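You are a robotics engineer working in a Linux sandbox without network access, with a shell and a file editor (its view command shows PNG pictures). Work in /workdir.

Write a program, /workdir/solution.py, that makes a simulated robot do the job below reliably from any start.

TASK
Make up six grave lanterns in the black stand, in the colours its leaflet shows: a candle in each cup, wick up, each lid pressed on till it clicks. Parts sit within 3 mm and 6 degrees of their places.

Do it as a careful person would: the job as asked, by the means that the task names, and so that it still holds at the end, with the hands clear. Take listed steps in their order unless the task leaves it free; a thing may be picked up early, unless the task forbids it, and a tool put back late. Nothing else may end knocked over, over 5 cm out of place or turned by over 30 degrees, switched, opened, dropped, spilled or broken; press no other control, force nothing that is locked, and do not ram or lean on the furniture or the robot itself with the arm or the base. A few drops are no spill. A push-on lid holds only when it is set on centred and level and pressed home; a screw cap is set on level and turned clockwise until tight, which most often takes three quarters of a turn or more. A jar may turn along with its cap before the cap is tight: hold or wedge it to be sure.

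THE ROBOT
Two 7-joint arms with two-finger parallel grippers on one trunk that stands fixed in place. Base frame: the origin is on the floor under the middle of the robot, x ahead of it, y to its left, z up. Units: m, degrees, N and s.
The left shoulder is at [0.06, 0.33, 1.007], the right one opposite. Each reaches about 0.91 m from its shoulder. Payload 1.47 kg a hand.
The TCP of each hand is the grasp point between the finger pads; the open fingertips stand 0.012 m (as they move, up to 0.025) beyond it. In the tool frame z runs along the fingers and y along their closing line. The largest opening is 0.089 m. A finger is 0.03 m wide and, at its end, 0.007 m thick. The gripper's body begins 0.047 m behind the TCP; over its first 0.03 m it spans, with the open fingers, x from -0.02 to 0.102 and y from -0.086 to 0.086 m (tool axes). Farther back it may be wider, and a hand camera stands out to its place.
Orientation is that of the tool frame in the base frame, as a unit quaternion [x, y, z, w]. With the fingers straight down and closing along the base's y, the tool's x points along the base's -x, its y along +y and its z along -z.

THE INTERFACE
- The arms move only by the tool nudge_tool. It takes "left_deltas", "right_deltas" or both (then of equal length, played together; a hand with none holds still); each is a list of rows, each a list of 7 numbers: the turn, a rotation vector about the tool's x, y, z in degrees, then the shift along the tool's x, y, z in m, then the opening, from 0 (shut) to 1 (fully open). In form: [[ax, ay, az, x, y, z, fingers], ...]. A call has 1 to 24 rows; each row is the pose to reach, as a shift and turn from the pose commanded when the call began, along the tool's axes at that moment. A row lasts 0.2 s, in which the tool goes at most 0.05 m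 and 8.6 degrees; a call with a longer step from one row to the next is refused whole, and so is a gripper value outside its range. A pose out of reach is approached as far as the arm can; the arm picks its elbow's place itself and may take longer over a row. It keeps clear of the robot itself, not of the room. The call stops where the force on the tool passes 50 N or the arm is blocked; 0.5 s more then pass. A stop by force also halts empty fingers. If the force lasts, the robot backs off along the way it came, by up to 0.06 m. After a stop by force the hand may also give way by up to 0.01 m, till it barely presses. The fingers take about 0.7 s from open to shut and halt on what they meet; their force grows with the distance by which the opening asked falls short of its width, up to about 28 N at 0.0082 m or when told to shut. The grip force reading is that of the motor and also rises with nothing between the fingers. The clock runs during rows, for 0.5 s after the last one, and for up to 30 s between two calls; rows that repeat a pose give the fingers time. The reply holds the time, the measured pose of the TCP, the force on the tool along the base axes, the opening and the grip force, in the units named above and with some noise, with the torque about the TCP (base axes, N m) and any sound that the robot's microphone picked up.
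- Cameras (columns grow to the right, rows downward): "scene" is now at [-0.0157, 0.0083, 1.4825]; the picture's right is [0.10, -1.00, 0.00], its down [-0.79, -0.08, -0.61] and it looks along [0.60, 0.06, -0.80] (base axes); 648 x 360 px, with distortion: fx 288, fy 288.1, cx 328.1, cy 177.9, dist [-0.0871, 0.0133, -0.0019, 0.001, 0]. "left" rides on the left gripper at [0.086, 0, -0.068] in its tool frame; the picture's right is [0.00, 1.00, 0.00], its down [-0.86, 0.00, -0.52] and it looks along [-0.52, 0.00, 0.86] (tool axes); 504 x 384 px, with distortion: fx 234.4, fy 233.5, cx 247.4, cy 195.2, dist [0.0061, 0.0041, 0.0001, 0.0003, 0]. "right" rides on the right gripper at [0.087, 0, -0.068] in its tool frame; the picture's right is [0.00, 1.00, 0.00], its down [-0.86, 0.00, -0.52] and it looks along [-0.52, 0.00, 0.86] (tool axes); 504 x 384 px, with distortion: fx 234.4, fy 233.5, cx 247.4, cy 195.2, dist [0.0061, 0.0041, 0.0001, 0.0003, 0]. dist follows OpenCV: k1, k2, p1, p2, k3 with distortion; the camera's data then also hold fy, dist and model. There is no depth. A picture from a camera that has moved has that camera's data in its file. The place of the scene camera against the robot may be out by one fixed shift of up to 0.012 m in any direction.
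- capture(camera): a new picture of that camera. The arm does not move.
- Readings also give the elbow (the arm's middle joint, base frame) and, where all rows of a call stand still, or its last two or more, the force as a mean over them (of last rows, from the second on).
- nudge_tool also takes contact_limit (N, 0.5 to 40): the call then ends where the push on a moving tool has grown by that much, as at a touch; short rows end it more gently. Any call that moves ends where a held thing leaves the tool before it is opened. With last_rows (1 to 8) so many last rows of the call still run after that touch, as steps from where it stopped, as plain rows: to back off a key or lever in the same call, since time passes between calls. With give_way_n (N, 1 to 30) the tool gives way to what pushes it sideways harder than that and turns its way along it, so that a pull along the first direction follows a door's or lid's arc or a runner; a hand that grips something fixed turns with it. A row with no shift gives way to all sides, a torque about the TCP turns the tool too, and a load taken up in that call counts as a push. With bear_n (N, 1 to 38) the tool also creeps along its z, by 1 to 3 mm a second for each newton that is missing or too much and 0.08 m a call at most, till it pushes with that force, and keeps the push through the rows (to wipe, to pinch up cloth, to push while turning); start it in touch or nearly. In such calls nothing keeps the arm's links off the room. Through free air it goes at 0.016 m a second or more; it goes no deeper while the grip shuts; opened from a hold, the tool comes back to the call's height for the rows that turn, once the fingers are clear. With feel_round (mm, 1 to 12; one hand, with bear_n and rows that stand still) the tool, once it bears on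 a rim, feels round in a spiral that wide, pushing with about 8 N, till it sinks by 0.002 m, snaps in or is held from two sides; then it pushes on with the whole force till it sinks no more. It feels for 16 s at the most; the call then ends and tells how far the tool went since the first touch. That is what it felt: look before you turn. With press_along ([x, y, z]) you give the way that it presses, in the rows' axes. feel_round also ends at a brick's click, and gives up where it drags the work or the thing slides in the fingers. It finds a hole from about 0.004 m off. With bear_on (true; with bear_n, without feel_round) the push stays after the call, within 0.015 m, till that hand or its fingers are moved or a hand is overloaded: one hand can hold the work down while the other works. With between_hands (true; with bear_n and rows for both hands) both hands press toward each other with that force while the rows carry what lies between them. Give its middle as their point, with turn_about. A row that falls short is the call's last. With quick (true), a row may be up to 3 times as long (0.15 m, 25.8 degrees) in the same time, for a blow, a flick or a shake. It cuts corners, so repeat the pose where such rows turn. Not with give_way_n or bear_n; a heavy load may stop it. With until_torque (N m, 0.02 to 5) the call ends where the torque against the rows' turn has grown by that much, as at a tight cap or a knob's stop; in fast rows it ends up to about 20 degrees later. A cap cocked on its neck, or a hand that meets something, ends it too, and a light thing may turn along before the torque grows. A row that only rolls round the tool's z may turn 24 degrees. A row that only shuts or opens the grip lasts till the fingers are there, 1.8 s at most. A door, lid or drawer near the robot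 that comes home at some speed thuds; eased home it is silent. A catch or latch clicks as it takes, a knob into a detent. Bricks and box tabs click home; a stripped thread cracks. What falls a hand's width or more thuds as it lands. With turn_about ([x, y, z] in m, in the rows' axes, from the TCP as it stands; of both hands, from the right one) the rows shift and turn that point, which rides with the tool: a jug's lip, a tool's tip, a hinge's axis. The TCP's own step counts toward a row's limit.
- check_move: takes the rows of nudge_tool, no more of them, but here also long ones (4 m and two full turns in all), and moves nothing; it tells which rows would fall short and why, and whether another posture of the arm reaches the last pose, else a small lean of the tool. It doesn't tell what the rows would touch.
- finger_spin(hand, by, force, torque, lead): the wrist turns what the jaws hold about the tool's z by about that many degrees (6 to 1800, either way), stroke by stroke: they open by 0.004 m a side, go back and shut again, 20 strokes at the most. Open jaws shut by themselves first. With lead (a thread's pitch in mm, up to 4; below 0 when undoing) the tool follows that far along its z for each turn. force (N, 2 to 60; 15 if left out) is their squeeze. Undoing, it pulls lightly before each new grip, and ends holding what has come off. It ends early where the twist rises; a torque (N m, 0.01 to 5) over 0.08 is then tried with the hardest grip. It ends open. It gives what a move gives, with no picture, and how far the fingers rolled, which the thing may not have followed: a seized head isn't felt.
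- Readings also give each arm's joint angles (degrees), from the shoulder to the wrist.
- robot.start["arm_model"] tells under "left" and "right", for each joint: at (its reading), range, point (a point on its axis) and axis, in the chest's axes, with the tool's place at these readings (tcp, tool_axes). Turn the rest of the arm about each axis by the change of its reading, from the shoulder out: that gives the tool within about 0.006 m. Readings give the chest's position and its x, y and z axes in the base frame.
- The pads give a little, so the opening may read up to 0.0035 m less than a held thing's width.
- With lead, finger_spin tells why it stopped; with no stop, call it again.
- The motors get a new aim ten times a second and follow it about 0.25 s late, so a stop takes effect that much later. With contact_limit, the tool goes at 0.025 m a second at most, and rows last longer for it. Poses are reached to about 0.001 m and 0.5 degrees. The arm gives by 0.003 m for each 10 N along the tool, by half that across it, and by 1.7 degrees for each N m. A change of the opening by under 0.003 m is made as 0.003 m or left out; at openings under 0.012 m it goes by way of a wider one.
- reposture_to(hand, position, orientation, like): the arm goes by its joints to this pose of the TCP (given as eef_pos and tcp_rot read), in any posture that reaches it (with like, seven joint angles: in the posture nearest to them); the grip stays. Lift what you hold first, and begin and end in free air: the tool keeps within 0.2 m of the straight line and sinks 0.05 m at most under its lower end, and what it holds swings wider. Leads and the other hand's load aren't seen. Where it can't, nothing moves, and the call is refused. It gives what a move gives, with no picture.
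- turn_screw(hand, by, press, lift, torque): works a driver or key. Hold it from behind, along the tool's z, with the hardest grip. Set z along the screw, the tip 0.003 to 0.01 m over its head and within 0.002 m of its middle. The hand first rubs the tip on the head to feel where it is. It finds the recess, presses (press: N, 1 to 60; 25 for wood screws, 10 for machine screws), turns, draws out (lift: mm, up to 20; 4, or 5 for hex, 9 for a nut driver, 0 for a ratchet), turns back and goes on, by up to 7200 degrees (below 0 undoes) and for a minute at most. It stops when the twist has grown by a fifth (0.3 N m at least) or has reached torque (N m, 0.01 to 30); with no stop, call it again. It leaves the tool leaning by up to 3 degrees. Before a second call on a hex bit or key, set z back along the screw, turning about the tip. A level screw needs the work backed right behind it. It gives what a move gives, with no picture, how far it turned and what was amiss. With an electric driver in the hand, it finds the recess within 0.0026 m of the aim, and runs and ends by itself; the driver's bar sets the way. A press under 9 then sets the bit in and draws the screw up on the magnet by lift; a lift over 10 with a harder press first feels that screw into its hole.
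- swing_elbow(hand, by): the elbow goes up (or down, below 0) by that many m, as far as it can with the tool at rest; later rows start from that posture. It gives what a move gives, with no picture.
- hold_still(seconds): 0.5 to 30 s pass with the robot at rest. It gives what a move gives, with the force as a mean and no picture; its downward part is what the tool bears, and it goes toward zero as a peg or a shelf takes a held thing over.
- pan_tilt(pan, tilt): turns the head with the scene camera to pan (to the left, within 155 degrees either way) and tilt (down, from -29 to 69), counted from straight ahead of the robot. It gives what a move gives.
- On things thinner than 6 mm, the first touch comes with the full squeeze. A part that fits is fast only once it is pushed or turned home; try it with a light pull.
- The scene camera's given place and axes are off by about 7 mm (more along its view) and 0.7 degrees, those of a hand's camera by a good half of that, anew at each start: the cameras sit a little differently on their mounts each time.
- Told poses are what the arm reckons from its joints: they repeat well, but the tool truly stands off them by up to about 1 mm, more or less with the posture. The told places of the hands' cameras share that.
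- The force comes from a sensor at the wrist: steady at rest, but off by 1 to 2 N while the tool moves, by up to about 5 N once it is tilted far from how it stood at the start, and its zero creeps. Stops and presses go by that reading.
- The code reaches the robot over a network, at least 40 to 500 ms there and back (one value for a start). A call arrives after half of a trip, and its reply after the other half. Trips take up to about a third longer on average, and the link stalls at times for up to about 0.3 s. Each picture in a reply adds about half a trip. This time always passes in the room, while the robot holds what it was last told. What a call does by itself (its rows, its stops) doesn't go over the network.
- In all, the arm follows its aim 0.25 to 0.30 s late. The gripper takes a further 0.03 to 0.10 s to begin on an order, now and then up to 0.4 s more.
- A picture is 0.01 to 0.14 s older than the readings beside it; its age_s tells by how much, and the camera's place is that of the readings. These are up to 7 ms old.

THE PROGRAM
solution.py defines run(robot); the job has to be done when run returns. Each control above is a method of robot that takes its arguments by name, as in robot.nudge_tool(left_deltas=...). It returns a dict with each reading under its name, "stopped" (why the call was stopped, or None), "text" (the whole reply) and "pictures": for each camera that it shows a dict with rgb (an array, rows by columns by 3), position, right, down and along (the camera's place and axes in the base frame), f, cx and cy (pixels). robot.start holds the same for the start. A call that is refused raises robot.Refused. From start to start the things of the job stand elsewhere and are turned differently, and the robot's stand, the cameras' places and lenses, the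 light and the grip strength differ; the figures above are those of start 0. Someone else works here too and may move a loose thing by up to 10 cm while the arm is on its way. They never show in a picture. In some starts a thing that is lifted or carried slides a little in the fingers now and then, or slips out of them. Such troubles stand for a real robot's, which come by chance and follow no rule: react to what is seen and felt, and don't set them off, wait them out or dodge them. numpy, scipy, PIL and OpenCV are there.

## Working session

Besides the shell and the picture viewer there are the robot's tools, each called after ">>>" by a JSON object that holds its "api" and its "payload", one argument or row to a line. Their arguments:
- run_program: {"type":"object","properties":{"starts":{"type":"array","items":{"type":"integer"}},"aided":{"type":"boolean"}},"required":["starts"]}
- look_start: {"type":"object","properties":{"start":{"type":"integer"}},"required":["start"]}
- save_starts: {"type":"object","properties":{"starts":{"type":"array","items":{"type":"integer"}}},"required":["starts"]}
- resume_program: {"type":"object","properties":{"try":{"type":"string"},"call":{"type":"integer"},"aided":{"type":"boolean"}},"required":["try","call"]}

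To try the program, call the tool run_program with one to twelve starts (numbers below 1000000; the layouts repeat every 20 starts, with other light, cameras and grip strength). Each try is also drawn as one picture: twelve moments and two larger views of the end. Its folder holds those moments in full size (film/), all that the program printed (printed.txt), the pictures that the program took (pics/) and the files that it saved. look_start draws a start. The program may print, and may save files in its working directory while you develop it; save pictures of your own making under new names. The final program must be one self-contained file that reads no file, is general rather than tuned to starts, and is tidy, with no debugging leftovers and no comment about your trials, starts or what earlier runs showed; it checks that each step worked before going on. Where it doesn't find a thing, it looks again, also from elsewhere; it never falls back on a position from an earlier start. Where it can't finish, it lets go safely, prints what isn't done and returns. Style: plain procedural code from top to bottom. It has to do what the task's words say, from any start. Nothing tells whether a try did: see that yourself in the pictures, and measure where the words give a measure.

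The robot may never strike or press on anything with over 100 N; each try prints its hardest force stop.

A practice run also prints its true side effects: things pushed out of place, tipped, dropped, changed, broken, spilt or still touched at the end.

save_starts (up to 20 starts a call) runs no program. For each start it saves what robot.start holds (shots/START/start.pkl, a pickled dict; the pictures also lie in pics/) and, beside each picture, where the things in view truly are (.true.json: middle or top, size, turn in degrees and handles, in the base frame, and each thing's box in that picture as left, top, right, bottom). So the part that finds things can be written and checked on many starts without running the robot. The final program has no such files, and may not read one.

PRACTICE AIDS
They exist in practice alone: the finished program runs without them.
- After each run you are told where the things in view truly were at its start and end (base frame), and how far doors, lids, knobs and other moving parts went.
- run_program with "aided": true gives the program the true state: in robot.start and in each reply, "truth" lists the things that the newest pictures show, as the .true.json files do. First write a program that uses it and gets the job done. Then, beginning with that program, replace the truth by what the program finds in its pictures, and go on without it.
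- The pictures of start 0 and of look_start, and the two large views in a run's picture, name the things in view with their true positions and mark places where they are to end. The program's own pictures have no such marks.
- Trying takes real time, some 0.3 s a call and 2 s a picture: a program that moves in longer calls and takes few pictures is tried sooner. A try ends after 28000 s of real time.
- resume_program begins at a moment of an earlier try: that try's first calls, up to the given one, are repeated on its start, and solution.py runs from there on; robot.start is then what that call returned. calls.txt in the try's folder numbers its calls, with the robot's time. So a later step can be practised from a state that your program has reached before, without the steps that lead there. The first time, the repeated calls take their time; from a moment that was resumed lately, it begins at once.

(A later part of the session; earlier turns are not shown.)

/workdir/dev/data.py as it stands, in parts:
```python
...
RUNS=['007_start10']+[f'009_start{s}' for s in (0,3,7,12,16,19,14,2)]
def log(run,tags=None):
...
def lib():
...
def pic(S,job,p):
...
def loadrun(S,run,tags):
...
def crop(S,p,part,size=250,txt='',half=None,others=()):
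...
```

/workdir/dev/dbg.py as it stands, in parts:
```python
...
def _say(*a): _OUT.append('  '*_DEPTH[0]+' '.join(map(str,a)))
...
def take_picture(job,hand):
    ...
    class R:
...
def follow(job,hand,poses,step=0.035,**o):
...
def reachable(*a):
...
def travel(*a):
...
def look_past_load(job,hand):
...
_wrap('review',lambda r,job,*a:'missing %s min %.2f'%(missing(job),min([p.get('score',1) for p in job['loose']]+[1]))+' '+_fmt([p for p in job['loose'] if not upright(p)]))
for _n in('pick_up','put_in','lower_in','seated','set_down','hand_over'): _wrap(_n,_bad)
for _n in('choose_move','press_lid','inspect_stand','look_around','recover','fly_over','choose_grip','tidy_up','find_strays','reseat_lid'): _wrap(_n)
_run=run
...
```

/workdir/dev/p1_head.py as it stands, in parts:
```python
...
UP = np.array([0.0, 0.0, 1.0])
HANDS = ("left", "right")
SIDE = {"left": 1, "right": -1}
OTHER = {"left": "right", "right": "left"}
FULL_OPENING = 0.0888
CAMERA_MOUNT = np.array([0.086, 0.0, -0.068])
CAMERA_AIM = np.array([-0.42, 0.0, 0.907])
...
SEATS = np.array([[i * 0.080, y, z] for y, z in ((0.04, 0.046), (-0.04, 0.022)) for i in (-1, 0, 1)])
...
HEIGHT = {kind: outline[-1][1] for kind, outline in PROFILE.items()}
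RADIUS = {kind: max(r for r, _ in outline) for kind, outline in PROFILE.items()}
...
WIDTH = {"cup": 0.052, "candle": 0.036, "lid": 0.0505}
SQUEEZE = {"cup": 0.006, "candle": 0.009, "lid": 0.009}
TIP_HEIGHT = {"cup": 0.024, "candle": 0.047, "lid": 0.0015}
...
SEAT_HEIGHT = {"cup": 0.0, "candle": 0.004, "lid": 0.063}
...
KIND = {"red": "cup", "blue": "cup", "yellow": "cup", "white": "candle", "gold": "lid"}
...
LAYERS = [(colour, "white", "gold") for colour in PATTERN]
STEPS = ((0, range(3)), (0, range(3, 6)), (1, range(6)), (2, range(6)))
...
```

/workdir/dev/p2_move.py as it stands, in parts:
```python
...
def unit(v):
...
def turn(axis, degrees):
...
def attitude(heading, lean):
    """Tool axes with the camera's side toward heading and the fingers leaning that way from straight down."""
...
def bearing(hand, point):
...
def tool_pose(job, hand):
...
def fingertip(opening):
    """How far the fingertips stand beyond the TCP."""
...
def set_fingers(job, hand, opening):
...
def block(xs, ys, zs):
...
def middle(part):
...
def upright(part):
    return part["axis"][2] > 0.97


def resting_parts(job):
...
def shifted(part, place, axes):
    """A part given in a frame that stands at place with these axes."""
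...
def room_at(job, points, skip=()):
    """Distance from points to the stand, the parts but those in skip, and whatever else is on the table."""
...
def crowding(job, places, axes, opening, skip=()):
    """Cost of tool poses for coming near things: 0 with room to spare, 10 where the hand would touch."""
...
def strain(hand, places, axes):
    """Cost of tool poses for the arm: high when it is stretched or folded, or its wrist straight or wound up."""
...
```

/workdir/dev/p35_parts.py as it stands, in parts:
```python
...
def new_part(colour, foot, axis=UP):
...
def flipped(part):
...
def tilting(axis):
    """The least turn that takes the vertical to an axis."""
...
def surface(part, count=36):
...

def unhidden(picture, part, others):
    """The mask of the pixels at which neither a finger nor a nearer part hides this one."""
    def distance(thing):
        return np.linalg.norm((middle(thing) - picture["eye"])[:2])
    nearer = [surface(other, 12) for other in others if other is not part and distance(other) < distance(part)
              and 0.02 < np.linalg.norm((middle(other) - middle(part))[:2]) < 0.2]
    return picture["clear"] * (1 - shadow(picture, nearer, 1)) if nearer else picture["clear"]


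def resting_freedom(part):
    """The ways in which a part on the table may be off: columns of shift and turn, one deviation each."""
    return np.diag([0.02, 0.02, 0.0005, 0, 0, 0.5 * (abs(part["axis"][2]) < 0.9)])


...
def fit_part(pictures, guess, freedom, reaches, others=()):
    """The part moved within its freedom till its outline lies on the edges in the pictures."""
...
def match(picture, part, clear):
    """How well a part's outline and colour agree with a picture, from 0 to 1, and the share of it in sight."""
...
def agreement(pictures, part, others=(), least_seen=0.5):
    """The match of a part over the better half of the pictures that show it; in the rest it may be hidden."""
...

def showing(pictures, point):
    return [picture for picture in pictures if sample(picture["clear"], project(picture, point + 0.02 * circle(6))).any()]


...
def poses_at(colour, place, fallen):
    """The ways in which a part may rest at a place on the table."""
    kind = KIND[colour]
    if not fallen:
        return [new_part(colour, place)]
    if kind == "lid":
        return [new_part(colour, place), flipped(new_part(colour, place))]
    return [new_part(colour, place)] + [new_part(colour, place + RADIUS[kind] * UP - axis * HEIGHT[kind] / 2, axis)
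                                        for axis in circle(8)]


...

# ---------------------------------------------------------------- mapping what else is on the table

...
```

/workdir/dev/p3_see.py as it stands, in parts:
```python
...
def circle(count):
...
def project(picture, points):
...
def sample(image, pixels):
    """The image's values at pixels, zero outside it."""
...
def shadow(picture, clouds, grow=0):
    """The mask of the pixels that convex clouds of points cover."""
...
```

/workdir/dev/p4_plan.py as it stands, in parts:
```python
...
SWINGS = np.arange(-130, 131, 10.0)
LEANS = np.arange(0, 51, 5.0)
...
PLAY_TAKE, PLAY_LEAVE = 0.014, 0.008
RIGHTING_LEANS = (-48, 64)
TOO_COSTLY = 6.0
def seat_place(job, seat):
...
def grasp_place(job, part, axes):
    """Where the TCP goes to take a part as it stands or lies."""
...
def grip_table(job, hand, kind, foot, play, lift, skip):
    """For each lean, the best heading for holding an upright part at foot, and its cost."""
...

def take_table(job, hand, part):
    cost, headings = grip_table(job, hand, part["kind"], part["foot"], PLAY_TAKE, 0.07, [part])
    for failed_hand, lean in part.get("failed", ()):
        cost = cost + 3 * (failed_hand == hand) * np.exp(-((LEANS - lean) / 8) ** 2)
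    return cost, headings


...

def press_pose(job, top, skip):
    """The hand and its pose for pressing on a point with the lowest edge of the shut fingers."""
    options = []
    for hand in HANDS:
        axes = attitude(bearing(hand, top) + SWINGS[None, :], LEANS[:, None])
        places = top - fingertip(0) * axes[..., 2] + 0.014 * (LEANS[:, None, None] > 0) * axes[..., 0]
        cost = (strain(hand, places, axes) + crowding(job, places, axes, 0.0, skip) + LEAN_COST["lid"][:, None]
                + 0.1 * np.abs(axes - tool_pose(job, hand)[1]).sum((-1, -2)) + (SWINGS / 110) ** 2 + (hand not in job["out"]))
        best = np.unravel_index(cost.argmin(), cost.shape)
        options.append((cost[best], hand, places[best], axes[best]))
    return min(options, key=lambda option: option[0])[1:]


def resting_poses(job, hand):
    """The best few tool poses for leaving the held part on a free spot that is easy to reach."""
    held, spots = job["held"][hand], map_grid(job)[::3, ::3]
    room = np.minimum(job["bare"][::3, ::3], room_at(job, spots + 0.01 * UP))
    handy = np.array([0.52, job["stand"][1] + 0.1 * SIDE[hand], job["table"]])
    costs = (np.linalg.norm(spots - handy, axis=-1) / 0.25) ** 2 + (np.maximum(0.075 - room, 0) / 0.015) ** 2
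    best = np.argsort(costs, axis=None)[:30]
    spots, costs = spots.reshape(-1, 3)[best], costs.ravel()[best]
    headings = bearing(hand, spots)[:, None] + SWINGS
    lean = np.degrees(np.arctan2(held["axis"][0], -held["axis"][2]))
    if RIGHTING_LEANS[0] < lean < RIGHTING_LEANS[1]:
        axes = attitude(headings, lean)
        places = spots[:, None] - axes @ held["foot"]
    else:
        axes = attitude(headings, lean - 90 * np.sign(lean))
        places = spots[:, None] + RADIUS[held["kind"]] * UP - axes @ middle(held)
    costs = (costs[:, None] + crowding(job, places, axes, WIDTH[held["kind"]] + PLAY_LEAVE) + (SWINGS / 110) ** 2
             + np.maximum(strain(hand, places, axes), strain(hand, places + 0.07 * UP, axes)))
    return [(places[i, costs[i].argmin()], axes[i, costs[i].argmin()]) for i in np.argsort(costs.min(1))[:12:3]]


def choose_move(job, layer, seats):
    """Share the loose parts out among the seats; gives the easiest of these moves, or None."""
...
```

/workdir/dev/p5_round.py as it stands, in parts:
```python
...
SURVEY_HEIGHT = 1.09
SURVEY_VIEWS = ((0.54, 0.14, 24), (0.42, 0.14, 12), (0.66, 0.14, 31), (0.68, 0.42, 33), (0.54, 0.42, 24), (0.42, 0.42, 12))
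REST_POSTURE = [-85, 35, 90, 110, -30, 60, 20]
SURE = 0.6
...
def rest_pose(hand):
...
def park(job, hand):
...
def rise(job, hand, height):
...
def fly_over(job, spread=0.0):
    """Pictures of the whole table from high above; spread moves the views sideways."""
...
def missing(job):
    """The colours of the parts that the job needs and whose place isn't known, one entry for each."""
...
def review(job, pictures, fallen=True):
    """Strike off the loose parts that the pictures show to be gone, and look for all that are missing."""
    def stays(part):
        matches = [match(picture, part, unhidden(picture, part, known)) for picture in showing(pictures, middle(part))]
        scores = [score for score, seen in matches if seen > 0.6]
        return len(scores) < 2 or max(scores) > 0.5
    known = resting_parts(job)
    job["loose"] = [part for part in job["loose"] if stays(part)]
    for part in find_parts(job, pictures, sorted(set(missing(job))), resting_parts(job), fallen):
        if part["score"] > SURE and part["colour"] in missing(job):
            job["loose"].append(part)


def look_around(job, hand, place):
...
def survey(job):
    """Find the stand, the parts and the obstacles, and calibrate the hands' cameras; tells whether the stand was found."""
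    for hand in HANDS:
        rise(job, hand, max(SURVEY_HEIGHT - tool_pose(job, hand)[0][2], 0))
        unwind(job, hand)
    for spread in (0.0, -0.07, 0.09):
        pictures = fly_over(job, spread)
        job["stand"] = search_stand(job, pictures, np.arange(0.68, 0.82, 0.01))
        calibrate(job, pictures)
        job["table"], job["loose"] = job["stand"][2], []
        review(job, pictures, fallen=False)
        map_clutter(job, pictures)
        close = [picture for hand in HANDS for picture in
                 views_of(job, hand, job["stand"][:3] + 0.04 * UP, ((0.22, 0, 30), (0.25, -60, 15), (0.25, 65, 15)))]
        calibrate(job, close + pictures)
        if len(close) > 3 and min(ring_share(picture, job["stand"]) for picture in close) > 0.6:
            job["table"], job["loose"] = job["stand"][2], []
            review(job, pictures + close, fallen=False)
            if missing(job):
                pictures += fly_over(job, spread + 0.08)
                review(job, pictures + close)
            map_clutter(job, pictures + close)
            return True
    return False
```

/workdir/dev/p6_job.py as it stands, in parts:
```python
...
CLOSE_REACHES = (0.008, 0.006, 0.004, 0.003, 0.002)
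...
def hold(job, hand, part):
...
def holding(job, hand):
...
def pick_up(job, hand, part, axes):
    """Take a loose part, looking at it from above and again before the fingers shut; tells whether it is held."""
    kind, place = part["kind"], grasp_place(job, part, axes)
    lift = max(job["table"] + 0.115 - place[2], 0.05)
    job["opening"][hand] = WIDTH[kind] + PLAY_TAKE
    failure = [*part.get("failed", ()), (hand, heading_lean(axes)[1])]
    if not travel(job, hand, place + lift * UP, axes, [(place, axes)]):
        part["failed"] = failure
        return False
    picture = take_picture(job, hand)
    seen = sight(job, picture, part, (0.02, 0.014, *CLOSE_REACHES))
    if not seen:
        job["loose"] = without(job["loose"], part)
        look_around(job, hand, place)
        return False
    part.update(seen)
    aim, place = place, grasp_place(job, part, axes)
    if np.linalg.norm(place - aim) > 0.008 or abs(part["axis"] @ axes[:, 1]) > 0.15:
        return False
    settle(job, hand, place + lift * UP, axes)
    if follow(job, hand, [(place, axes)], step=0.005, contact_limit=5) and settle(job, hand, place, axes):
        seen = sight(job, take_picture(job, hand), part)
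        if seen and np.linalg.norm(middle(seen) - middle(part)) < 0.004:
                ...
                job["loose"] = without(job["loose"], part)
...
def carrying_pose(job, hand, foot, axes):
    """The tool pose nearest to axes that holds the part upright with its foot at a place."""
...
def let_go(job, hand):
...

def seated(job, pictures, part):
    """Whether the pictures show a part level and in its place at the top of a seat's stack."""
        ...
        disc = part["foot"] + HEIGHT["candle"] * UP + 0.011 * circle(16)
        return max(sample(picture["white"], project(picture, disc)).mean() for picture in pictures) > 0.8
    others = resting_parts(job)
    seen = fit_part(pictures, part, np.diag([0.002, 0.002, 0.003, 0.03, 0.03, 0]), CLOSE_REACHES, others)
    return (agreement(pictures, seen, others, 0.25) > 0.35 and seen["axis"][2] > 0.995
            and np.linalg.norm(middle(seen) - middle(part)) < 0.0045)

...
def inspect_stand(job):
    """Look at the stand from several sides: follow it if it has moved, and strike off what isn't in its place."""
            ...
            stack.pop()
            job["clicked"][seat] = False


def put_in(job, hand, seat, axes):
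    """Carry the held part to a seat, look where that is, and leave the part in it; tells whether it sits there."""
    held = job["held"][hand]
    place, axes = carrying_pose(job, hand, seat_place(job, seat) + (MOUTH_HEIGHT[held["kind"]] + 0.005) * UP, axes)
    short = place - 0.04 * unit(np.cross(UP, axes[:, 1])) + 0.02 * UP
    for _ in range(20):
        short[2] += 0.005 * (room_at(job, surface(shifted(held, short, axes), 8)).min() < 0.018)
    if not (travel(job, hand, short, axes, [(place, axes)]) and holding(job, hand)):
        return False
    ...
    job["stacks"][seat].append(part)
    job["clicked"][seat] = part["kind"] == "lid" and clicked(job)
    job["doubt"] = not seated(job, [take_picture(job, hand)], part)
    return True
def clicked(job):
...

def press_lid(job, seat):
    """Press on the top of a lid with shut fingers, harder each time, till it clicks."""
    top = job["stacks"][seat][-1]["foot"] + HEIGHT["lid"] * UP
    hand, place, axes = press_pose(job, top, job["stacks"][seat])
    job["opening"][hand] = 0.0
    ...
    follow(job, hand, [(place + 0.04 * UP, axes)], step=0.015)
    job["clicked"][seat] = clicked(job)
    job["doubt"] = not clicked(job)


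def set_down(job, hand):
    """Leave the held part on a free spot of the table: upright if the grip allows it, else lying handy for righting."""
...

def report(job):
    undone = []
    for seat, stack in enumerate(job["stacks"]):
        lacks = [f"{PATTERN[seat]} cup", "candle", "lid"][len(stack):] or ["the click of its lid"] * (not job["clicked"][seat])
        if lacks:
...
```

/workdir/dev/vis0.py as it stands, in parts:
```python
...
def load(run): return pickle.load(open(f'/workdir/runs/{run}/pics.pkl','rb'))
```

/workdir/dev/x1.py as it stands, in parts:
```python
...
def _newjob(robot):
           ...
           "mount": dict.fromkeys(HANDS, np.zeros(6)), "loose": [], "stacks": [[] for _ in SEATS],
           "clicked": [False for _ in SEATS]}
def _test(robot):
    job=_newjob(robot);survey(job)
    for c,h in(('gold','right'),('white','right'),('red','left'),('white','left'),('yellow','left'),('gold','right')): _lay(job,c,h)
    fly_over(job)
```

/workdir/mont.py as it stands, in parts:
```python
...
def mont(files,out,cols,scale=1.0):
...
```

```bash
cd /workdir/dev; grep -hE "review|TRUTH" ../runs/013_start2*/trace.txt | cut -c1-330 | sed 's/pics\[[^]]*\]//' | awk 'NR==13||NR==14||NR>22'; cat >> data.py <<'E'
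def load2(S,run,idx):
    L=pickle.load(open(f'/workdir/runs/{run}/log.pkl','rb'));idx=[i%len(L) for i in idx];job=pickle.loads(L[idx[-1]]['state']);job.update({k:v.astype(float) for k,v in pickle.load(open(f'/workdir/runs/{run}/map.pkl','rb')).items()})
    P=[]
    for i in idx: p=L[i];p['rgb']=cv2.imdecode(p['png'],1);P.append(dict(pic(S,job,p),n=i))
    return job,P
E
rm -f ../tmp/*.png; python - <<'E'
from data import *
S=lib();ims=[]
for run in('013_start21','013_start24'):
    job,P=load2(S,run,range(18,57))
    P=[p for p in P if p['tag']!='pick_up']
    for q in job['loose']:
        if not S.upright(q):
            V=sorted([p for p in P if min(S.match(p,q,p['clear']))>.5],key=lambda v:np.linalg.norm(v['eye']-q['foot']))
            ims+=[crop(S,v,q,240,'%.2f %.2f'%S.match(v,q,v['clear'])) for v in (V*4)[:4]]
mont(ims,'/workdir/tmp/a.png',8)
E
```

```text
  review   -> None | missing [] min 0.89 [gold@(549.7,-219.3,778.4)^[ 0.  0. -1.] s1.00 white@(839.3,-246.9,767.3)^[0.51 0.86 0.  ] s1.00 red@(510.1,432.2,776.1)^[ 0.89 -0.45  0.  ] s0.95 white@(642.6,384.3,767.6)^[-0.32 -0.95  0.  ] s1.00 yellow@(740.2,390.3,775.8)^[-0.  1.  0.] s0.95 gold@(490.0,-32.6,778.3)^[ 
TRUTH [('red lantern cup', [0.542, 0.416, 0.776], 86, 63.0), ('wax candle', [0.854, -0.223, 0.767], 90, 149.0), ('yellow lantern cup', [0.74, 0.426, 0.776], 86, -173.0), ('wax candle', [0.634, 0.358, 0.767], 90, 161.0), ('lantern lid', [0.49, -0.032, 0.763], 180, 88.0)]
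    review   -> None | missing [] min 0.83 [gold@(604.2,-250.9,773.0)^[ 0.  0. -1.] s1.00 white@(852.7,-298.7,761.5)^[0.59 0.81 0.  ] s1.00 red@(453.1,312.6,770.2)^[ 0.95 -0.32  0.  ] s1.00 white@(435.9,1.3,762.0)^[-0.56  0.83  0.  ] s1.00]
  review   -> None | missing [] min 0.83 [gold@(604.2,-250.9,773.0)^[ 0.  0. -1.] s1.00 white@(852.7,-298.7,761.5)^[0.59 0.81 0.  ] s1.00 red@(453.1,312.6,770.2)^[ 0.95 -0.32  0.  ] s1.00 white@(435.9,1.3,762.0)^[-0.56  0.83  0.  ] s1.00 yellow@(604.0,367.2,770.0)^[ 0.03 -1.    0.  ] s0.97]
TRUTH [('red lantern cup', [0.487, 0.301, 0.77], 86, 71.0), ('yellow lantern cup', [0.605, 0.331, 0.77], 86, -179.0), ('wax candle', [0.869, -0.277, 0.762], 90, -36.0), ('wax candle', [0.416, 0.031, 0.762], 90, -146.0)]
```

View /workdir/tmp/a.png

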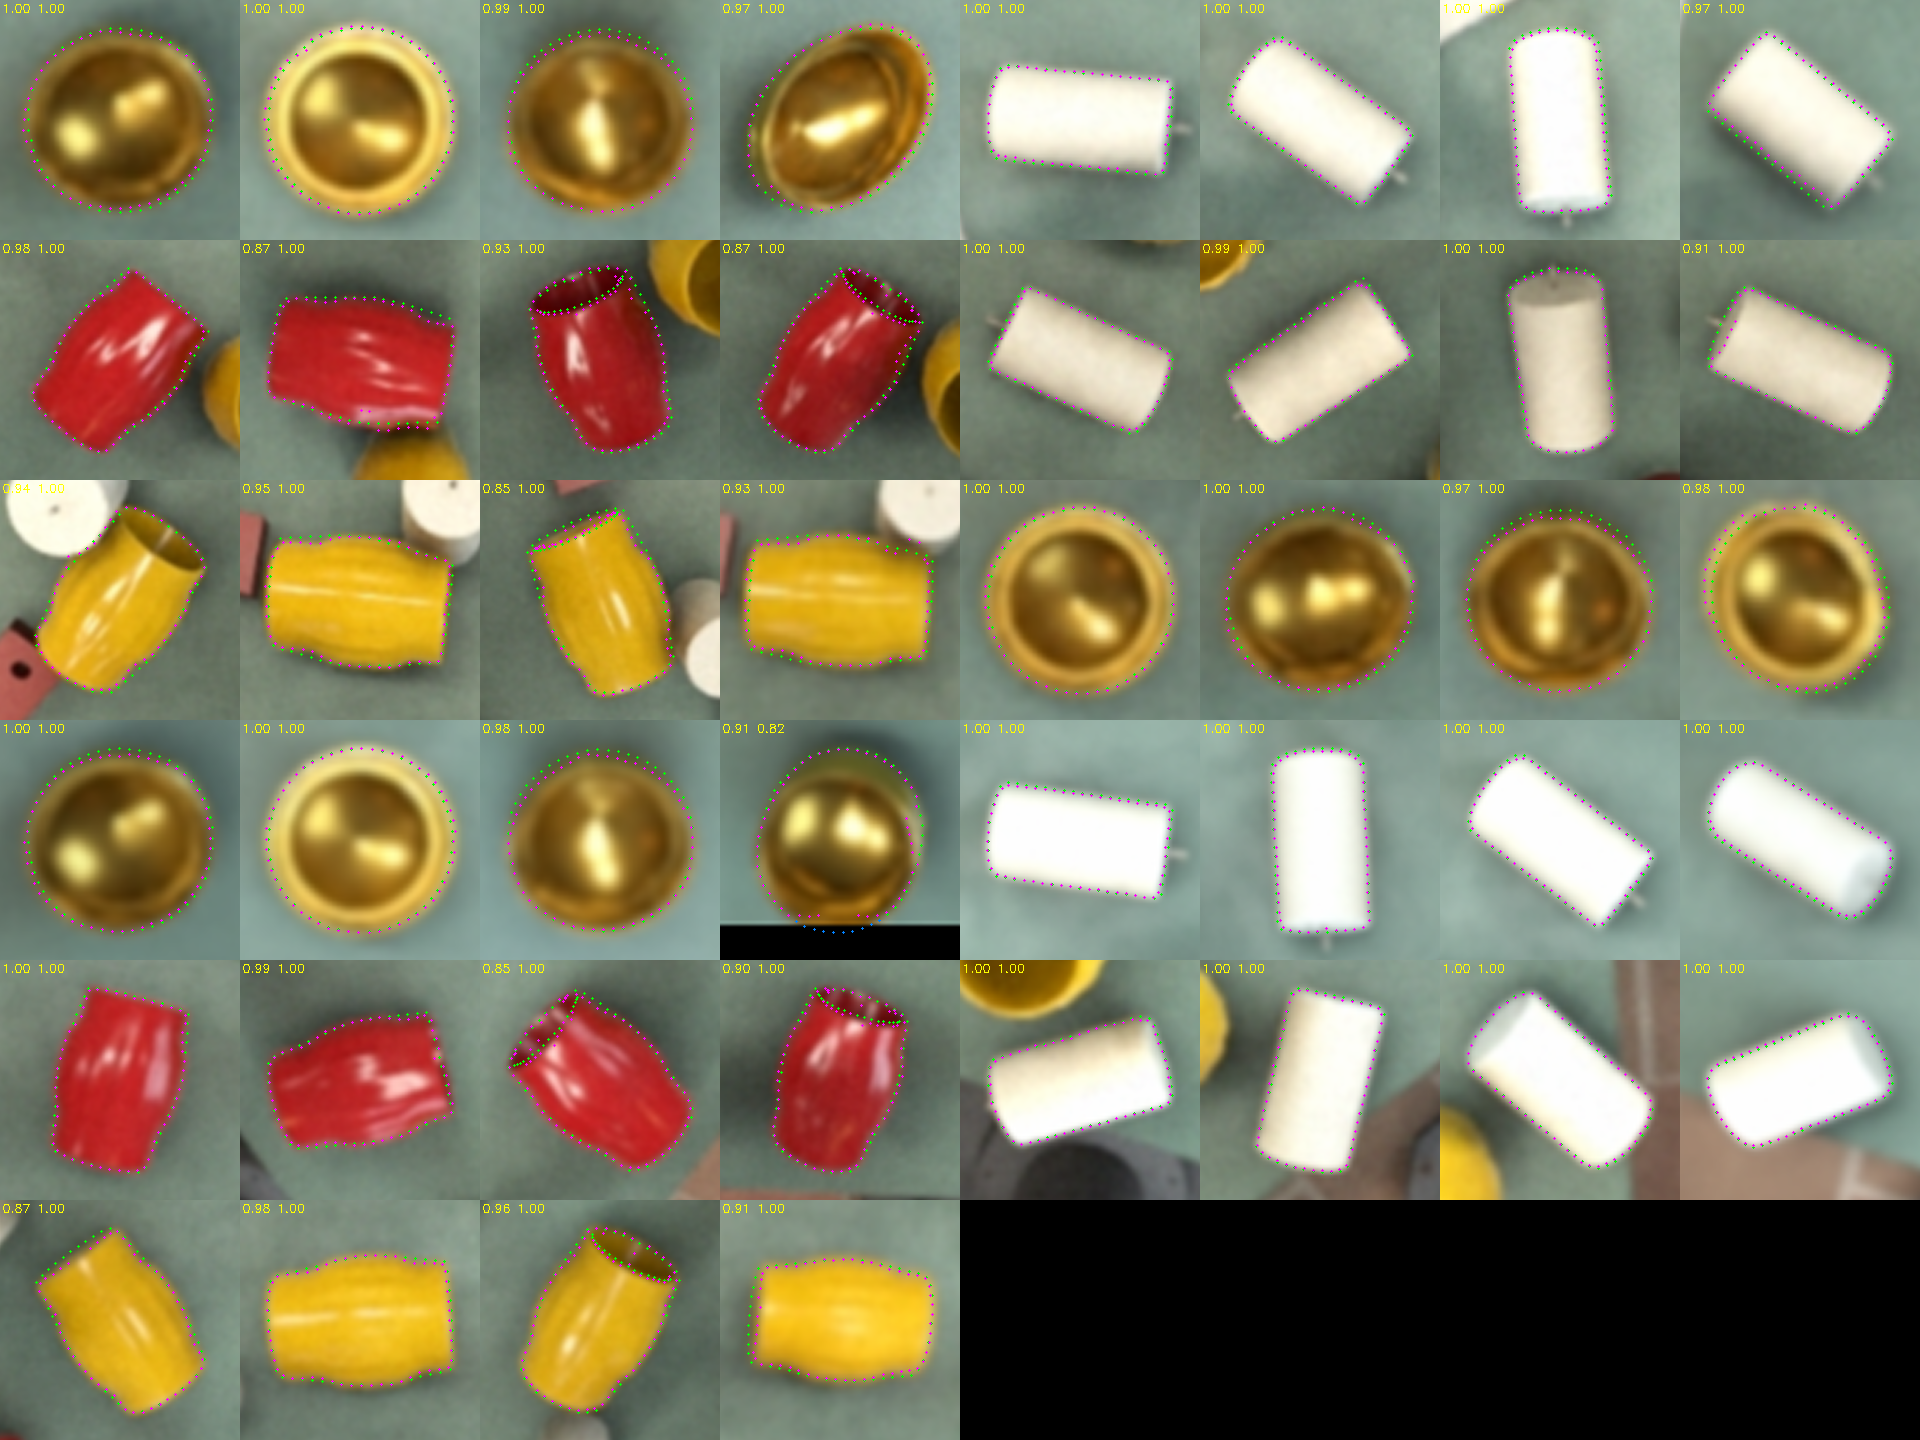

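```bash
cd /workdir/dev; python - <<'E'
s=open('p35_parts.py').read()
s=s.replace("for axis in circle(8)]","for axis in circle(8)[:4]]")
s=s.replace('''    return np.diag([0.02, 0.02, 0.0005, 0, 0, 0.5 * (abs(part["axis"][2]) < 0.9)])''',
'''    return np.diag([0.02, 0.02, 0.0005, 0, 0, 0] if abs(part["axis"][2]) > 0.99 else [0.02, 0.02, 0.0005, 0.03, 0.03, 0.5])''')
s=s.replace('''def showing(''','''def top_mark(picture, part):
    """How clearly the end that is taken for a part's top shows a wick or an open mouth: over 1 if it does."""
    top = part["foot"] + HEIGHT[part["kind"]] * part["axis"]
    if part["kind"] == "candle":
        across = unit(np.cross(part["axis"], picture["eye"] - top) + 1e-6)
        wick = top + np.linspace(0.001, 0.006, 6)[:, None, None] * part["axis"] + np.arange(-12, 13)[:, None] * 0.0005 * across
        light = sample(picture["light"], project(picture, wick)).mean(0)
        return (np.minimum(light[:-12], light[12:]) - light[6:-6]).max() / 0.05
    rays = circle(24) @ tilting(part["axis"]).T
    rays = rays[rays @ unit(picture["eye"] - top) < 0.1]
    radii = np.array([0.012, 0.015, 0.0195, 0.0205, 0.0215])[:, None, None]
    strength = np.ptp(sample(picture["image"], project(picture, top + radii * rays)), axis=-1) + 5
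    return np.median(np.log(strength[2:].max(0) / strength[:2].mean(0))) / 0.12


def showing(''')
s=s.replace('''# ---------------------------------------------------------------- mapping''','''def find_stray(job, pictures, colour):
    """The best match for a part that has fallen onto the stand or against it, in any attitude."""
    known = resting_parts(job)
    steps = np.arange(-0.16, 0.16, 0.008)
    grid = job["stand"][:3] + block(steps, steps[5:-5], np.arange(0.016, 0.17, 0.008)) @ turn("z", job["stand"][3]).T
    grid = grid[room_at(job, grid) > -0.003]
    votes = np.ones(len(grid))
    for picture in pictures:
        alike = [surface(part, 12) for part in known if {part["colour"], colour} in ({colour}, {"yellow", "gold"})]
        mask = picture[colour] * (1 - 0.8 * shadow(picture, alike, 1)) * (colour != "white" or picture["light"] > -0.2)
        mask = np.where(picture["clear"] > 0, mask, 0.3).astype(np.float32)
        votes *= 0.1 + sample(cv2.GaussianBlur(mask, (0, 0), 9), project(picture, grid))
    free, found = np.diag([0.02, 0.02, 0.02, 0.5, 0.5, 0.5]), []
    axes = [unit(axis) for axis in block(*[[-1.0, 0.0, 1.0]] * 3) if axis.any()]
    for _ in range(3):
        centre = grid[votes.argmax()]
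        votes[np.linalg.norm(grid - centre, axis=1) < 0.035] = 0
        for axis in axes if KIND[colour] == "lid" else axes[13:]:
            part = new_part(colour, centre - axis * HEIGHT[KIND[colour]] / 2, axis)
            part = fit_part(pictures, part, free, (0.016, 0.014, 0.011, 0.008))
            part = fit_part(pictures, part, free, (0.007, 0.005, 0.003), known)
            part = flipped(part) if part["axis"][2] < 0 and part["kind"] != "lid" else part
            if all(np.linalg.norm(middle(part) - middle(other)) > 0.025 for other in known):
                found.append(dict(part, score=agreement(pictures, part, known, 0.35)))
    return max(found, key=lambda part: part["score"], default=None)


# ---------------------------------------------------------------- mapping''')
a=s.index('def unhidden');b=s.index('def resting_freedom')
s=s[:a]+'''def unhidden(picture, part, others):
    """The mask of the pixels at which neither a finger nor a nearer part hides this one."""
    sight, nearer = picture["eye"] - middle(part), []
    for other in others:
        way = middle(other) - middle(part)
        if 0.02 < np.hypot(*way[:2]) < 0.2 and way @ (sight * [1, 1, 0.5]) > 0:
            nearer.append(surface(other, 12))
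    return picture["clear"] * (1 - shadow(picture, nearer, 1)) if nearer else picture["clear"]


'''+s[b:]
open('p35_parts.py','w').write(s)

s=open('p4_plan.py').read()
s=s.replace('''    cost, headings = grip_table(job, hand, part["kind"], part["foot"], PLAY_TAKE, 0.07, [part])
    for failed_hand, lean in part.get("failed", ()):
        cost = cost + 3 * (failed_hand == hand) * np.exp(-((LEANS - lean) / 8) ** 2)
    return cost, headings''','''    cost, headings = grip_table(job, hand, part["kind"], part["foot"], PLAY_TAKE, 0.07, [part])
    return cost + setbacks(part, hand, LEANS), headings''')
s=s.replace('''def take_table(''','''def setbacks(part, hand, leans):
    """Cost of taking a part in much the way that has failed before."""
    return sum(3 * (hand == other) * np.exp(-((leans - lean) / 8) ** 2) for other, lean in part.get("failed", ()))


def take_table(''')
s=s.replace('''def press_pose(''','''def lean_in_grip(axis):
    """The lean at which the tool holds a part upright whose axis lies like this in the tool's axes."""
    return np.degrees(np.arctan2(axis[..., 0], -axis[..., 2]))


def choose_grip(job, part):
    """Cost, hand and tool axes for taking a part as it rests, if possible so that it can be stood upright."""
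    options, leans = [], np.arange(-35, 56, 5.0)[:, None]
    for hand in HANDS:
        toward, swings = bearing(hand, part["foot"]), SWINGS
        if abs(part["axis"][2]) < 0.99:
            along = np.degrees(np.arctan2(part["axis"][1], part["axis"][0]))
            swings = (along - toward + np.array([0, 180])) % 360 - 180
        axes = attitude(toward + swings, leans)
        places, lean = grasp_place(job, part, axes), lean_in_grip(part["axis"] @ axes)
        useful = (RIGHTING_LEANS[0] + 4 < lean) & (lean < RIGHTING_LEANS[1] - 4) | (np.abs(lean) > 168)
        cost = (crowding(job, places, axes, WIDTH[part["kind"]] + PLAY_TAKE, [part]) + setbacks(part, hand, leans)
                + np.maximum(strain(hand, places, axes), strain(hand, places + 0.08 * UP, axes))
                + (swings / 110) ** 4 + (leans / 50) ** 2 + 3 * ~useful)
        best = np.unravel_index(cost.argmin(), cost.shape)
        options.append((cost[best], hand, axes[best]))
    return min(options, key=lambda option: option[0])


def end_view(job, part):
    """The hand and its pose for a close look at one end of a lying part, and the part with that end as its top."""
    options = []
    for hand in HANDS:
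        for guess in (part, flipped(part)):
            top = guess["foot"] + HEIGHT[part["kind"]] * guess["axis"]
            axes = attitude(bearing(hand, top) + SWINGS, np.arange(-20, 71, 10.0)[:, None])
            places = top - axes @ (CAMERA_MOUNT + 0.19 * CAMERA_AIM)
            cost = (strain(hand, places, axes) + crowding(job, places - 0.01 * UP, axes, FULL_OPENING)
                    + (np.maximum(0.7 + axes @ CAMERA_AIM @ guess["axis"], 0) / 0.15) ** 2 + (SWINGS / 110) ** 2)
            best = np.unravel_index(cost.argmin(), cost.shape)
            options.append((cost[best] + 0.5 * (hand not in job["out"]), hand, (places[best], axes[best]), guess))
    return min(options, key=lambda option: option[0])[1:]


def press_pose(''')
a=s.index('    lean = np.degrees(np.arctan2(held');b=s.index('    costs = (costs[:, None]')
s=s[:a]+'''    lean = lean_in_grip(held["axis"])
    quarters = 0 if RIGHTING_LEANS[0] < lean < RIGHTING_LEANS[1] else round((lean - 10) / 90) or np.sign(lean)
    axes = attitude(headings, lean - 90 * quarters)
    height = RADIUS[held["kind"]] if quarters % 2 else HEIGHT[held["kind"]] / 2
    places = spots[:, None] + height * UP - axes @ middle(held)
'''+s[b:]
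s=s.replace('RIGHTING_LEANS = (-48, 64)','RIGHTING_LEANS = (-52, 68)')
open('p4_plan.py','w').write(s)

s=open('p2_move.py').read()
s=s.replace('return part["axis"][2] > 0.97','return part["axis"][2] > 0.99')
open('p2_move.py','w').write(s)

s=open('p5_round.py').read()
s=s.replace('job["loose"].append(part)','job["loose"].append(dict(part, fell=fallen))')
open('p5_round.py','w').write(s)

s=open('p6_job.py').read()
s=s.replace('''    part.update(seen)
''','''    part.update(seen)
    if part.get("fell") and upright(part) and kind != "lid" and top_mark(picture, part) < 1:
        part.update(flipped(part))
        return False
''')
s=s.replace('lift = max(job["table"] + 0.115 - place[2], 0.05)','lift = max(job["table"] + 0.115 - place[2], 0.065)')
s=s.replace('''            job["clicked"][seat] = False

''','''            job["clicked"][seat] = False
        for colour in set(LAYERS[seat][len(stack):][:1]) & set(missing(job)):
            part = new_part(colour, seat_place(job, seat) + SEAT_HEIGHT[KIND[colour]] * UP)
            stack += [part] * bool(seated(job, pictures, part, SURE))
    review(job, pictures)
    for colour in set(missing(job)):
        part = find_stray(job, pictures, colour)
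        if part and part["score"] > 0.5:
            job["loose"].append(dict(part, fell=True, stray=True))

''')
s=s.replace('def seated(job, pictures, part):','def seated(job, pictures, part, least=0.35):').replace('0.25) > 0.35 and seen["axis"]','0.25) > least and seen["axis"]')
s=s.replace('''        return max(sample(picture["white"], project(picture, disc)).mean() for picture in pictures) > 0.8''','''        return np.median([sample(picture["white"], project(picture, disc)).mean() for picture in pictures]) > 0.8''')
a=s.index('def set_down');b=s.index('def report')
s=s[:a]+'''# ---------------------------------------------------------------- putting right what has gone astray

def set_down(job, hand):
    """Leave the held part on a free spot of the table, upright if the grip allows it; tells whether that worked."""
    for place, axes in resting_poses(job, hand):
        if holding(job, hand) and travel(job, hand, place + 0.05 * UP, axes, [(place, axes)]):
            planned = shifted(job["held"][hand], place, axes)
            look_past_load(job, hand)
            held = job["held"][hand]
            if upright(planned):
                place, axes = carrying_pose(job, hand, planned["foot"], axes)
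            if follow(job, hand, [(place + 0.025 * UP, axes)], step=0.015):
                follow(job, hand, [(place - 0.01 * UP, axes)], step=0.003, contact_limit=4)
                let_go(job, hand)
                job["loose"].append(dict(planned, axis=UP if upright(planned) else planned["axis"],
                                         failed=(), stray=False, handy=True))
                return True
    return False


def recover(job, hand):
    """Put away what the hand holds, or look for it if it has slipped out."""
    if job["held"][hand] and not set_down(job, hand) and not holding(job, hand):
        job["held"][hand], place = None, tool_pose(job, hand)[0]
        rise(job, hand, 0.05)
        look_around(job, hand, place)
        job["doubt"] = job["doubt"] or bool(missing(job))


def hand_over(job, giver):
    """Pass a part that is held by its foot to the other hand, which takes it by its top."""
    taker, meeting = OTHER[giver], np.array([0.45, 0.0, SURVEY_HEIGHT - 0.03])
    kind = job["held"][giver]["kind"]
    ways = {hand: [(meeting + [0, 0.16 * SIDE[hand], 0], attitude(-90 * SIDE[hand], lean)) for lean in (10, 90)]
            for hand in HANDS}
    ways[taker].append((ways[taker][1][0], ways[taker][1][1] @ turn("z", 90 * SIDE[giver])))
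    park(job, giver)
    job["opening"][taker] = WIDTH[kind] + 0.025
    job["out"].update(HANDS)
    if holding(job, giver) and follow(job, giver, [*ways[giver], (meeting, ways[giver][1][1])]):
        look_past_load(job, giver)
        part = shifted(job["held"][giver], *tool_pose(job, giver))
        axes = ways[taker][2][1]
        axes = axes @ tilting(-part["axis"] @ axes)
        place = part["foot"] + (TIP_HEIGHT[kind] + fingertip(WIDTH[kind])) * part["axis"]
        back = (place + 0.07 * part["axis"], axes)
        if reachable(job, taker, [*ways[taker], (place, axes)]):
            if follow(job, taker, [*ways[taker], back]) and follow(job, taker, [(place, axes)], step=0.004, contact_limit=5):
                hold(job, taker, part)
                taken = abs(set_fingers(job, taker, WIDTH[kind] - SQUEEZE[kind]) - WIDTH[kind]) < 0.0035
                empty = giver if taken else taker
                job["held"][empty] = None
                set_fingers(job, empty, WIDTH[kind] + 0.025)
            follow(job, taker, [back], step=0.015)
            follow(job, taker, [*ways[taker][::-1], rest_pose(taker)])
    follow(job, giver, ways[giver][:1])
    for hand in HANDS:
        park(job, hand)


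def make_handy(job, part):
    """Bring a part that has fallen or is awkward to take nearer to standing upright on a free spot."""
    part["tries"] = part.get("tries", 0) + 1
    if abs(part["axis"][2]) < 0.99 and part["kind"] != "lid" and not part.get("ends known"):
        hand, pose, guess = end_view(job, part)
        job["opening"][hand] = FULL_OPENING
        if travel(job, hand, *pose):
            part.update(guess)
            picture = take_picture(job, hand)
            seen = sight(job, picture, part, (0.014, *CLOSE_REACHES))
            if seen:
                part.update(seen if top_mark(picture, seen) > 1 else flipped(seen), **{"ends known": True})
    cost, hand, axes = choose_grip(job, part)
    if cost < 2 * TOO_COSTLY and pick_up(job, hand, part, axes) and job["held"][hand]["axis"][2] > 0.95:
        hand_over(job, hand)
    for hand in HANDS:
        recover(job, hand)


# ---------------------------------------------------------------- the job

def next_move(job):
    """The next move of the first step of the leaflet for which there are open seats and parts, or None."""
    for layer, seats in STEPS:
        seats = [seat for seat in seats if len(job["stacks"][seat]) == layer]
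        move = choose_move(job, layer, seats) if seats else None
        if move:
            return move
    return None


def assemble(job):
    """Each time round, do the most pressing thing: look, press, put right, or place the next part."""
    searches, checked = 0, False
    for _ in range(80):
        if any(job["held"].values()):
            return
        unpressed = [stack for stack in job["stacks"] if len(stack) == 3 and not stack[2].get("clicked")
                     and stack[2].get("tries", 0) < 3]
        astray = [part for part in job["loose"] if (part.get("stray") or not upright(part)) and part.get("tries", 0) < 6]
        searches = searches if missing(job) else 0
        if job["doubt"]:
            inspect_stand(job)
        elif missing(job) and searches < len(SPREADS):
            review(job, fly_over(job, SPREADS[searches]))
            searches += 1
        elif astray:
            make_handy(job, astray[0])
        elif unpressed:
            press_lid(job, unpressed[0])
        elif move := next_move(job):
            hand, part, checked = move["hand"], move["part"], False
            if move["cost"] > TOO_COSTLY and not part.get("handy") and part.get("tries", 0) < 3:
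                make_handy(job, part)
            elif move["cost"] > 3 * TOO_COSTLY:
                return
            elif not (pick_up(job, hand, part, move["take"]) and put_in(job, hand, move["seat"], move["leave"])):
                recover(job, hand)
        elif checked:
            return
        else:
            job["doubt"] = checked = True


'''+s[b:]
s=s.replace('''            job["clicked"][seat] = False
''','')
s=s.replace('''    job["clicked"][seat] = part["kind"] == "lid" and clicked(job)
''','''    part["clicked"] = clicked(job)
''')
s=s.replace('def press_lid(job, seat):','def press_lid(job, stack):').replace('''    top = job["stacks"][seat][-1]["foot"] + HEIGHT["lid"] * UP
    hand, place, axes = press_pose(job, top, job["stacks"][seat])''','''    lid = stack[-1]
    lid["tries"] = lid.get("tries", 0) + 1
    hand, place, axes = press_pose(job, lid["foot"] + HEIGHT["lid"] * UP, stack)''').replace('    job["clicked"][seat] = clicked(job)\n','    lid["clicked"] = clicked(job)\n')
s=s.replace('(not job["clicked"][seat])','(not stack[-1].get("clicked"))').replace(''',
           "clicked": [False for _ in SEATS]}''','}')
open('p6_job.py','w').write(s)
s=open('p5_round.py').read()
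s=s.replace('REST_POSTURE =','SPREADS = (0.0, -0.07, 0.09)\nREST_POSTURE =').replace('for spread in (0.0, -0.07, 0.09):','for spread in SPREADS:')
open('p5_round.py','w').write(s)
s=open('dbg.py').read()
s=s.replace("'tidy_up','find_strays'","'make_handy','find_stray','top_mark','hand_over'").replace(",'set_down','hand_over')",",'set_down')")
open('dbg.py','w').write(s)
s=open('x1.py').read()
s=s.replace("    fly_over(job)\n","    _say('=== ASSEMBLE');assemble(job);[park(job,h) for h in list(job['out'])];report(job)\n")
open('x1.py','w').write(s)
E
./build.sh dbg.py x1.py; python - <<'E'
from data import *
from t5 import held
S=lib();R={}
for run in RUNS:
    job,L,P=loadrun(S,run,['hover cup','hover candle'])
    for p in P:
        q=held(S,p,p['tag'].split()[1])
        if q and q['tilt']<1: f=S.fit_part([p],q,S.resting_freedom(q),S.CLOSE_REACHES);R.setdefault(q['colour'],[]).append(S.top_mark(p,f))
for k,v in R.items():print(k,np.sort(v).round(1)[:8],np.median(v))
E
```

```text
1577 ../solution.py
red [2.4 2.6 2.7 2.8 3.  3.2 3.3 3.4] 3.8107872
blue [2.4 2.7 2.8 3.4 3.8 4.1 4.2 4.4] 3.7586799
yellow [2.  2.2 3.1 3.3 3.3 3.7 3.8 3.9] 3.9102087
white [3.8 5.6 5.7 5.8 5.8 6.2 6.4 7.6] 9.400564
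```

>>> {"api": "run_program", "payload": {
  "starts": [21,24],
  "aided": true
}}

```text
start 21: the program ran to its end; ended at 2243 s after 1415 calls; force stops 0; side effects: none; picture: runs/014_start21/film.png
truly, at the start (base frame, m): lantern stand middle [0.628, 0.06, 0.778], turned -91.0 degrees; red lantern cup middle [0.5, 0.464, 0.784], turned -5.0 degrees; wax candle middle [0.781, 0.395, 0.785], turned -91.0 degrees; blue lantern cup middle [0.544, 0.249, 0.784], turned 11.0 degrees; wax candle middle [0.795, 0.335, 0.785], turned 103.0 degrees; red lantern cup middle [0.484, 0.16, 0.784], turned 74.0 degrees; wax candle middle [0.7, -0.133, 0.785], turned -120.0 degrees; yellow lantern cup middle [0.706, 0.333, 0.784], turned 1.0 degrees; wax candle middle [0.768, -0.217, 0.785], turned 133.0 degrees; red lantern cup middle [0.64, 0.256, 0.784], turned -108.0 degrees; wax candle middle [0.472, 0.082, 0.785], turned 72.0 degrees; yellow lantern cup middle [0.542, 0.352, 0.784], turned -115.0 degrees; wax candle middle [0.482, 0.004, 0.785], turned 111.0 degrees; lantern lid middle [0.439, -0.075, 0.763], turned 43.0 degrees; lantern lid middle [0.461, -0.184, 0.763], turned -98.0 degrees; lantern lid middle [0.53, -0.116, 0.763], turned -98.0 degrees
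truly, at the end (base frame, m): lantern stand middle [0.628, 0.06, 0.778], turned -91.0 degrees; red lantern cup middle [0.588, 0.061, 0.806], turned -154.0 degrees; blue lantern cup middle [0.668, 0.059, 0.83], turned -54.0 degrees; wax candle middle [0.795, 0.335, 0.785], turned 103.0 degrees; red lantern cup middle [0.666, -0.021, 0.83], turned 71.0 degrees; yellow lantern cup middle [0.707, 0.328, 0.776], turned 106.0 degrees; red lantern cup middle [0.67, 0.138, 0.83], turned -158.0 degrees; yellow lantern cup middle [0.59, 0.14, 0.806], turned -148.0 degrees; lantern lid middle [0.668, 0.059, 0.872], turned 170.0 degrees; lantern lid middle [0.67, 0.138, 0.872], turned -114.0 degrees; lantern lid middle [0.59, 0.14, 0.848], turned -84.0 degrees; lantern lid middle [0.68, 0.449, 0.763], turned 14.0 degrees; lantern lid middle [0.588, 0.061, 0.848], turned -71.0 degrees; lantern lid middle [0.666, -0.021, 0.872], turned 96.0 degrees; pressing block middle [0.512, 0.565, 0.78], turned -94.0 degrees; press spindle middle [0.599, 0.518, 0.798], turned -94.0 degrees
Not done: lantern 3 of the lower tier lacks yellow cup, candle, lid.
se | !!
sight -> None | (0.0,0.0,0.0) m0.08/1.00 pic87 !!
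pick_up  left red@(477.1,445.1,776.2)^[1.   0.08 0.  ] s0.99 h5/l0 -> False | !!
sight -> None | (0.0,0.0,0.0) m0.05/1.00 pic98 !!
!! unreachable left [(643.5,300.7,878.8) h-120/l-20] [-98.   7.  85. 115. -13.  62.  67.]
pick_up  left yellow@(734.3,345.4,776.2)^[-0.87 -0.5  -0.  ] s0.96 h30/l0 -> False | !!
sight -> None | (0.0,0.0,0.0) m0.01/1.00 pic110 !!
!! slid pic 121 (-2.1,0.1,2.1) 2.8 deg
pick_up  left yellow@(652.5,373.7,776.2)^[ 0.78 -0.62  0.  ] s0.98 h-38/l5 -> False | !!
!! slid pic 128 (2.3,-0.1,-0.7) 0.5 deg
pick_up  left red@(477.1,445.4,776.2)^[1.   0.07 0.  ] s1.00 h4/l0 -> False | !!
sight -> None | (0.0,0.0,0.0) m0.04/1.00 pic135 !!
pick_up  left red@(480.3,462.9,776.2)^[ 0.9  -0.43  0.  ] s0.97 h-25/l5 -> False | !!
pick_up  left red@(477.1,445.2,776.2)^[1.   0.08 0.  ] s0.97 h5/l0 -> False | !!
sight -> None | (0.0,0.0,0.0) m0.00/1.00 pic159 !!
pick_up  left red@(512.1,448.1,749.7) s0.98 h-5/l5 -> False | !!
cpu 56 pics 238

start 24: the program ran to its end; ended at 1467 s after 864 calls; force stops 0; side effects: none; picture: runs/014_start24/film.png
truly, at the start (base frame, m): lantern stand middle [0.608, 0.042, 0.773], turned -93.0 degrees; red lantern cup middle [0.489, 0.428, 0.779], turned -26.0 degrees; wax candle middle [0.578, 0.407, 0.78], turned -54.0 degrees; blue lantern cup middle [0.703, 0.313, 0.779], turned 130.0 degrees; wax candle middle [0.782, 0.333, 0.78], turned -21.0 degrees; red lantern cup middle [0.493, 0.271, 0.779], turned 6.0 degrees; wax candle middle [0.768, -0.281, 0.78], turned 83.0 degrees; yellow lantern cup middle [0.475, 0.058, 0.779], turned -101.0 degrees; wax candle middle [0.693, -0.266, 0.78], turned 4.0 degrees; red lantern cup middle [0.661, 0.217, 0.779], turned -166.0 degrees; wax candle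 middle [0.567, 0.229, 0.78], turned -124.0 degrees; yellow lantern cup middle [0.482, 0.179, 0.779], turned -149.0 degrees; wax candle middle [0.448, -0.016, 0.78], turned -157.0 degrees; lantern lid middle [0.43, -0.145, 0.758], turned 160.0 degrees; lantern lid middle [0.499, -0.234, 0.758], turned -69.0 degrees; lantern lid middle [0.544, -0.15, 0.758], turned -140.0 degrees
truly, at the end (base frame, m): lantern stand middle [0.608, 0.042, 0.773], turned -93.0 degrees; red lantern cup middle [0.652, 0.12, 0.825], turned -78.0 degrees; wax candle middle [0.578, 0.407, 0.78], turned -54.0 degrees; blue lantern cup middle [0.648, 0.04, 0.825], turned 81.0 degrees; red lantern cup middle [0.849, 0.409, 0.769], turned -31.0 degrees; yellow lantern cup middle [0.572, 0.123, 0.801], turned 122.0 degrees; red lantern cup middle [0.644, -0.04, 0.825], turned -178.0 degrees; yellow lantern cup middle [0.564, -0.036, 0.801], turned -150.0 degrees; lantern lid middle [0.652, 0.12, 0.866], turned 152.0 degrees; lantern lid middle [0.644, -0.04, 0.866], turned 151.0 degrees; lantern lid middle [0.564, -0.036, 0.842], turned -132.0 degrees; lantern lid middle [0.696, -0.187, 0.758], turned -60.0 degrees; lantern lid middle [0.648, 0.04, 0.866], turned -80.0 degrees; lantern lid middle [0.572, 0.123, 0.842], turned -17.0 degrees; pressing block middle [0.508, 0.534, 0.775], turned -95.0 degrees; press spindle middle [0.594, 0.487, 0.792], turned -95.0 degrees
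Not done: lantern 2 of the lower tier lacks red cup, candle, lid.
!! unreachable right [(469.6,347.3,773.2) h-174/l-45] [-110.  -43.  117.  118.    0.   12.   58.]
!! unreachable right [(469.6,347.3,773.2) h-174/l-45] [-74.  -7.  37. 108.   5.  64.  -3.]
!! travel failed  right (469.6,347.3,833.2) h-174/l-45
!! travel failed  right (597.5,300.2,868.6) h19/l45
!! slid pic 61 (-1.3,0.1,-3.2) 0.3 deg
pick_up  right yellow@(464.1,63.9,744.0) s0.98 h44/l10 -> False | !!
pick_up  left yellow@(464.3,62.8,813.7)^[-0. -0. -1.] s0.98 h-33/l0 -> False | !!
sight -> None | (0.0,0.0,0.0) m0.42/0.91 pic80 !!
!! slid pic 84 (-1.2,-0.3,1.5) 0.3 deg
!! slid pic 99 (-1.2,-0.2,1.4) 0.7 deg
pick_up  left white@(560.0,328.0,744.0) s0.95 h-0/l0 -> False | !!
!! STOP t 1094.2 stopped in row 4 (left hand): the held thing left the tool; the commanded pose is now the mea
set_down  left -> False | !!
!! slid pic 108 (-0.9,0.0,1.5) 1.0 deg
!! slid pic 120 (-1.4,-0.1,1.7) 0.1 deg
cpu 44 pics 141
```

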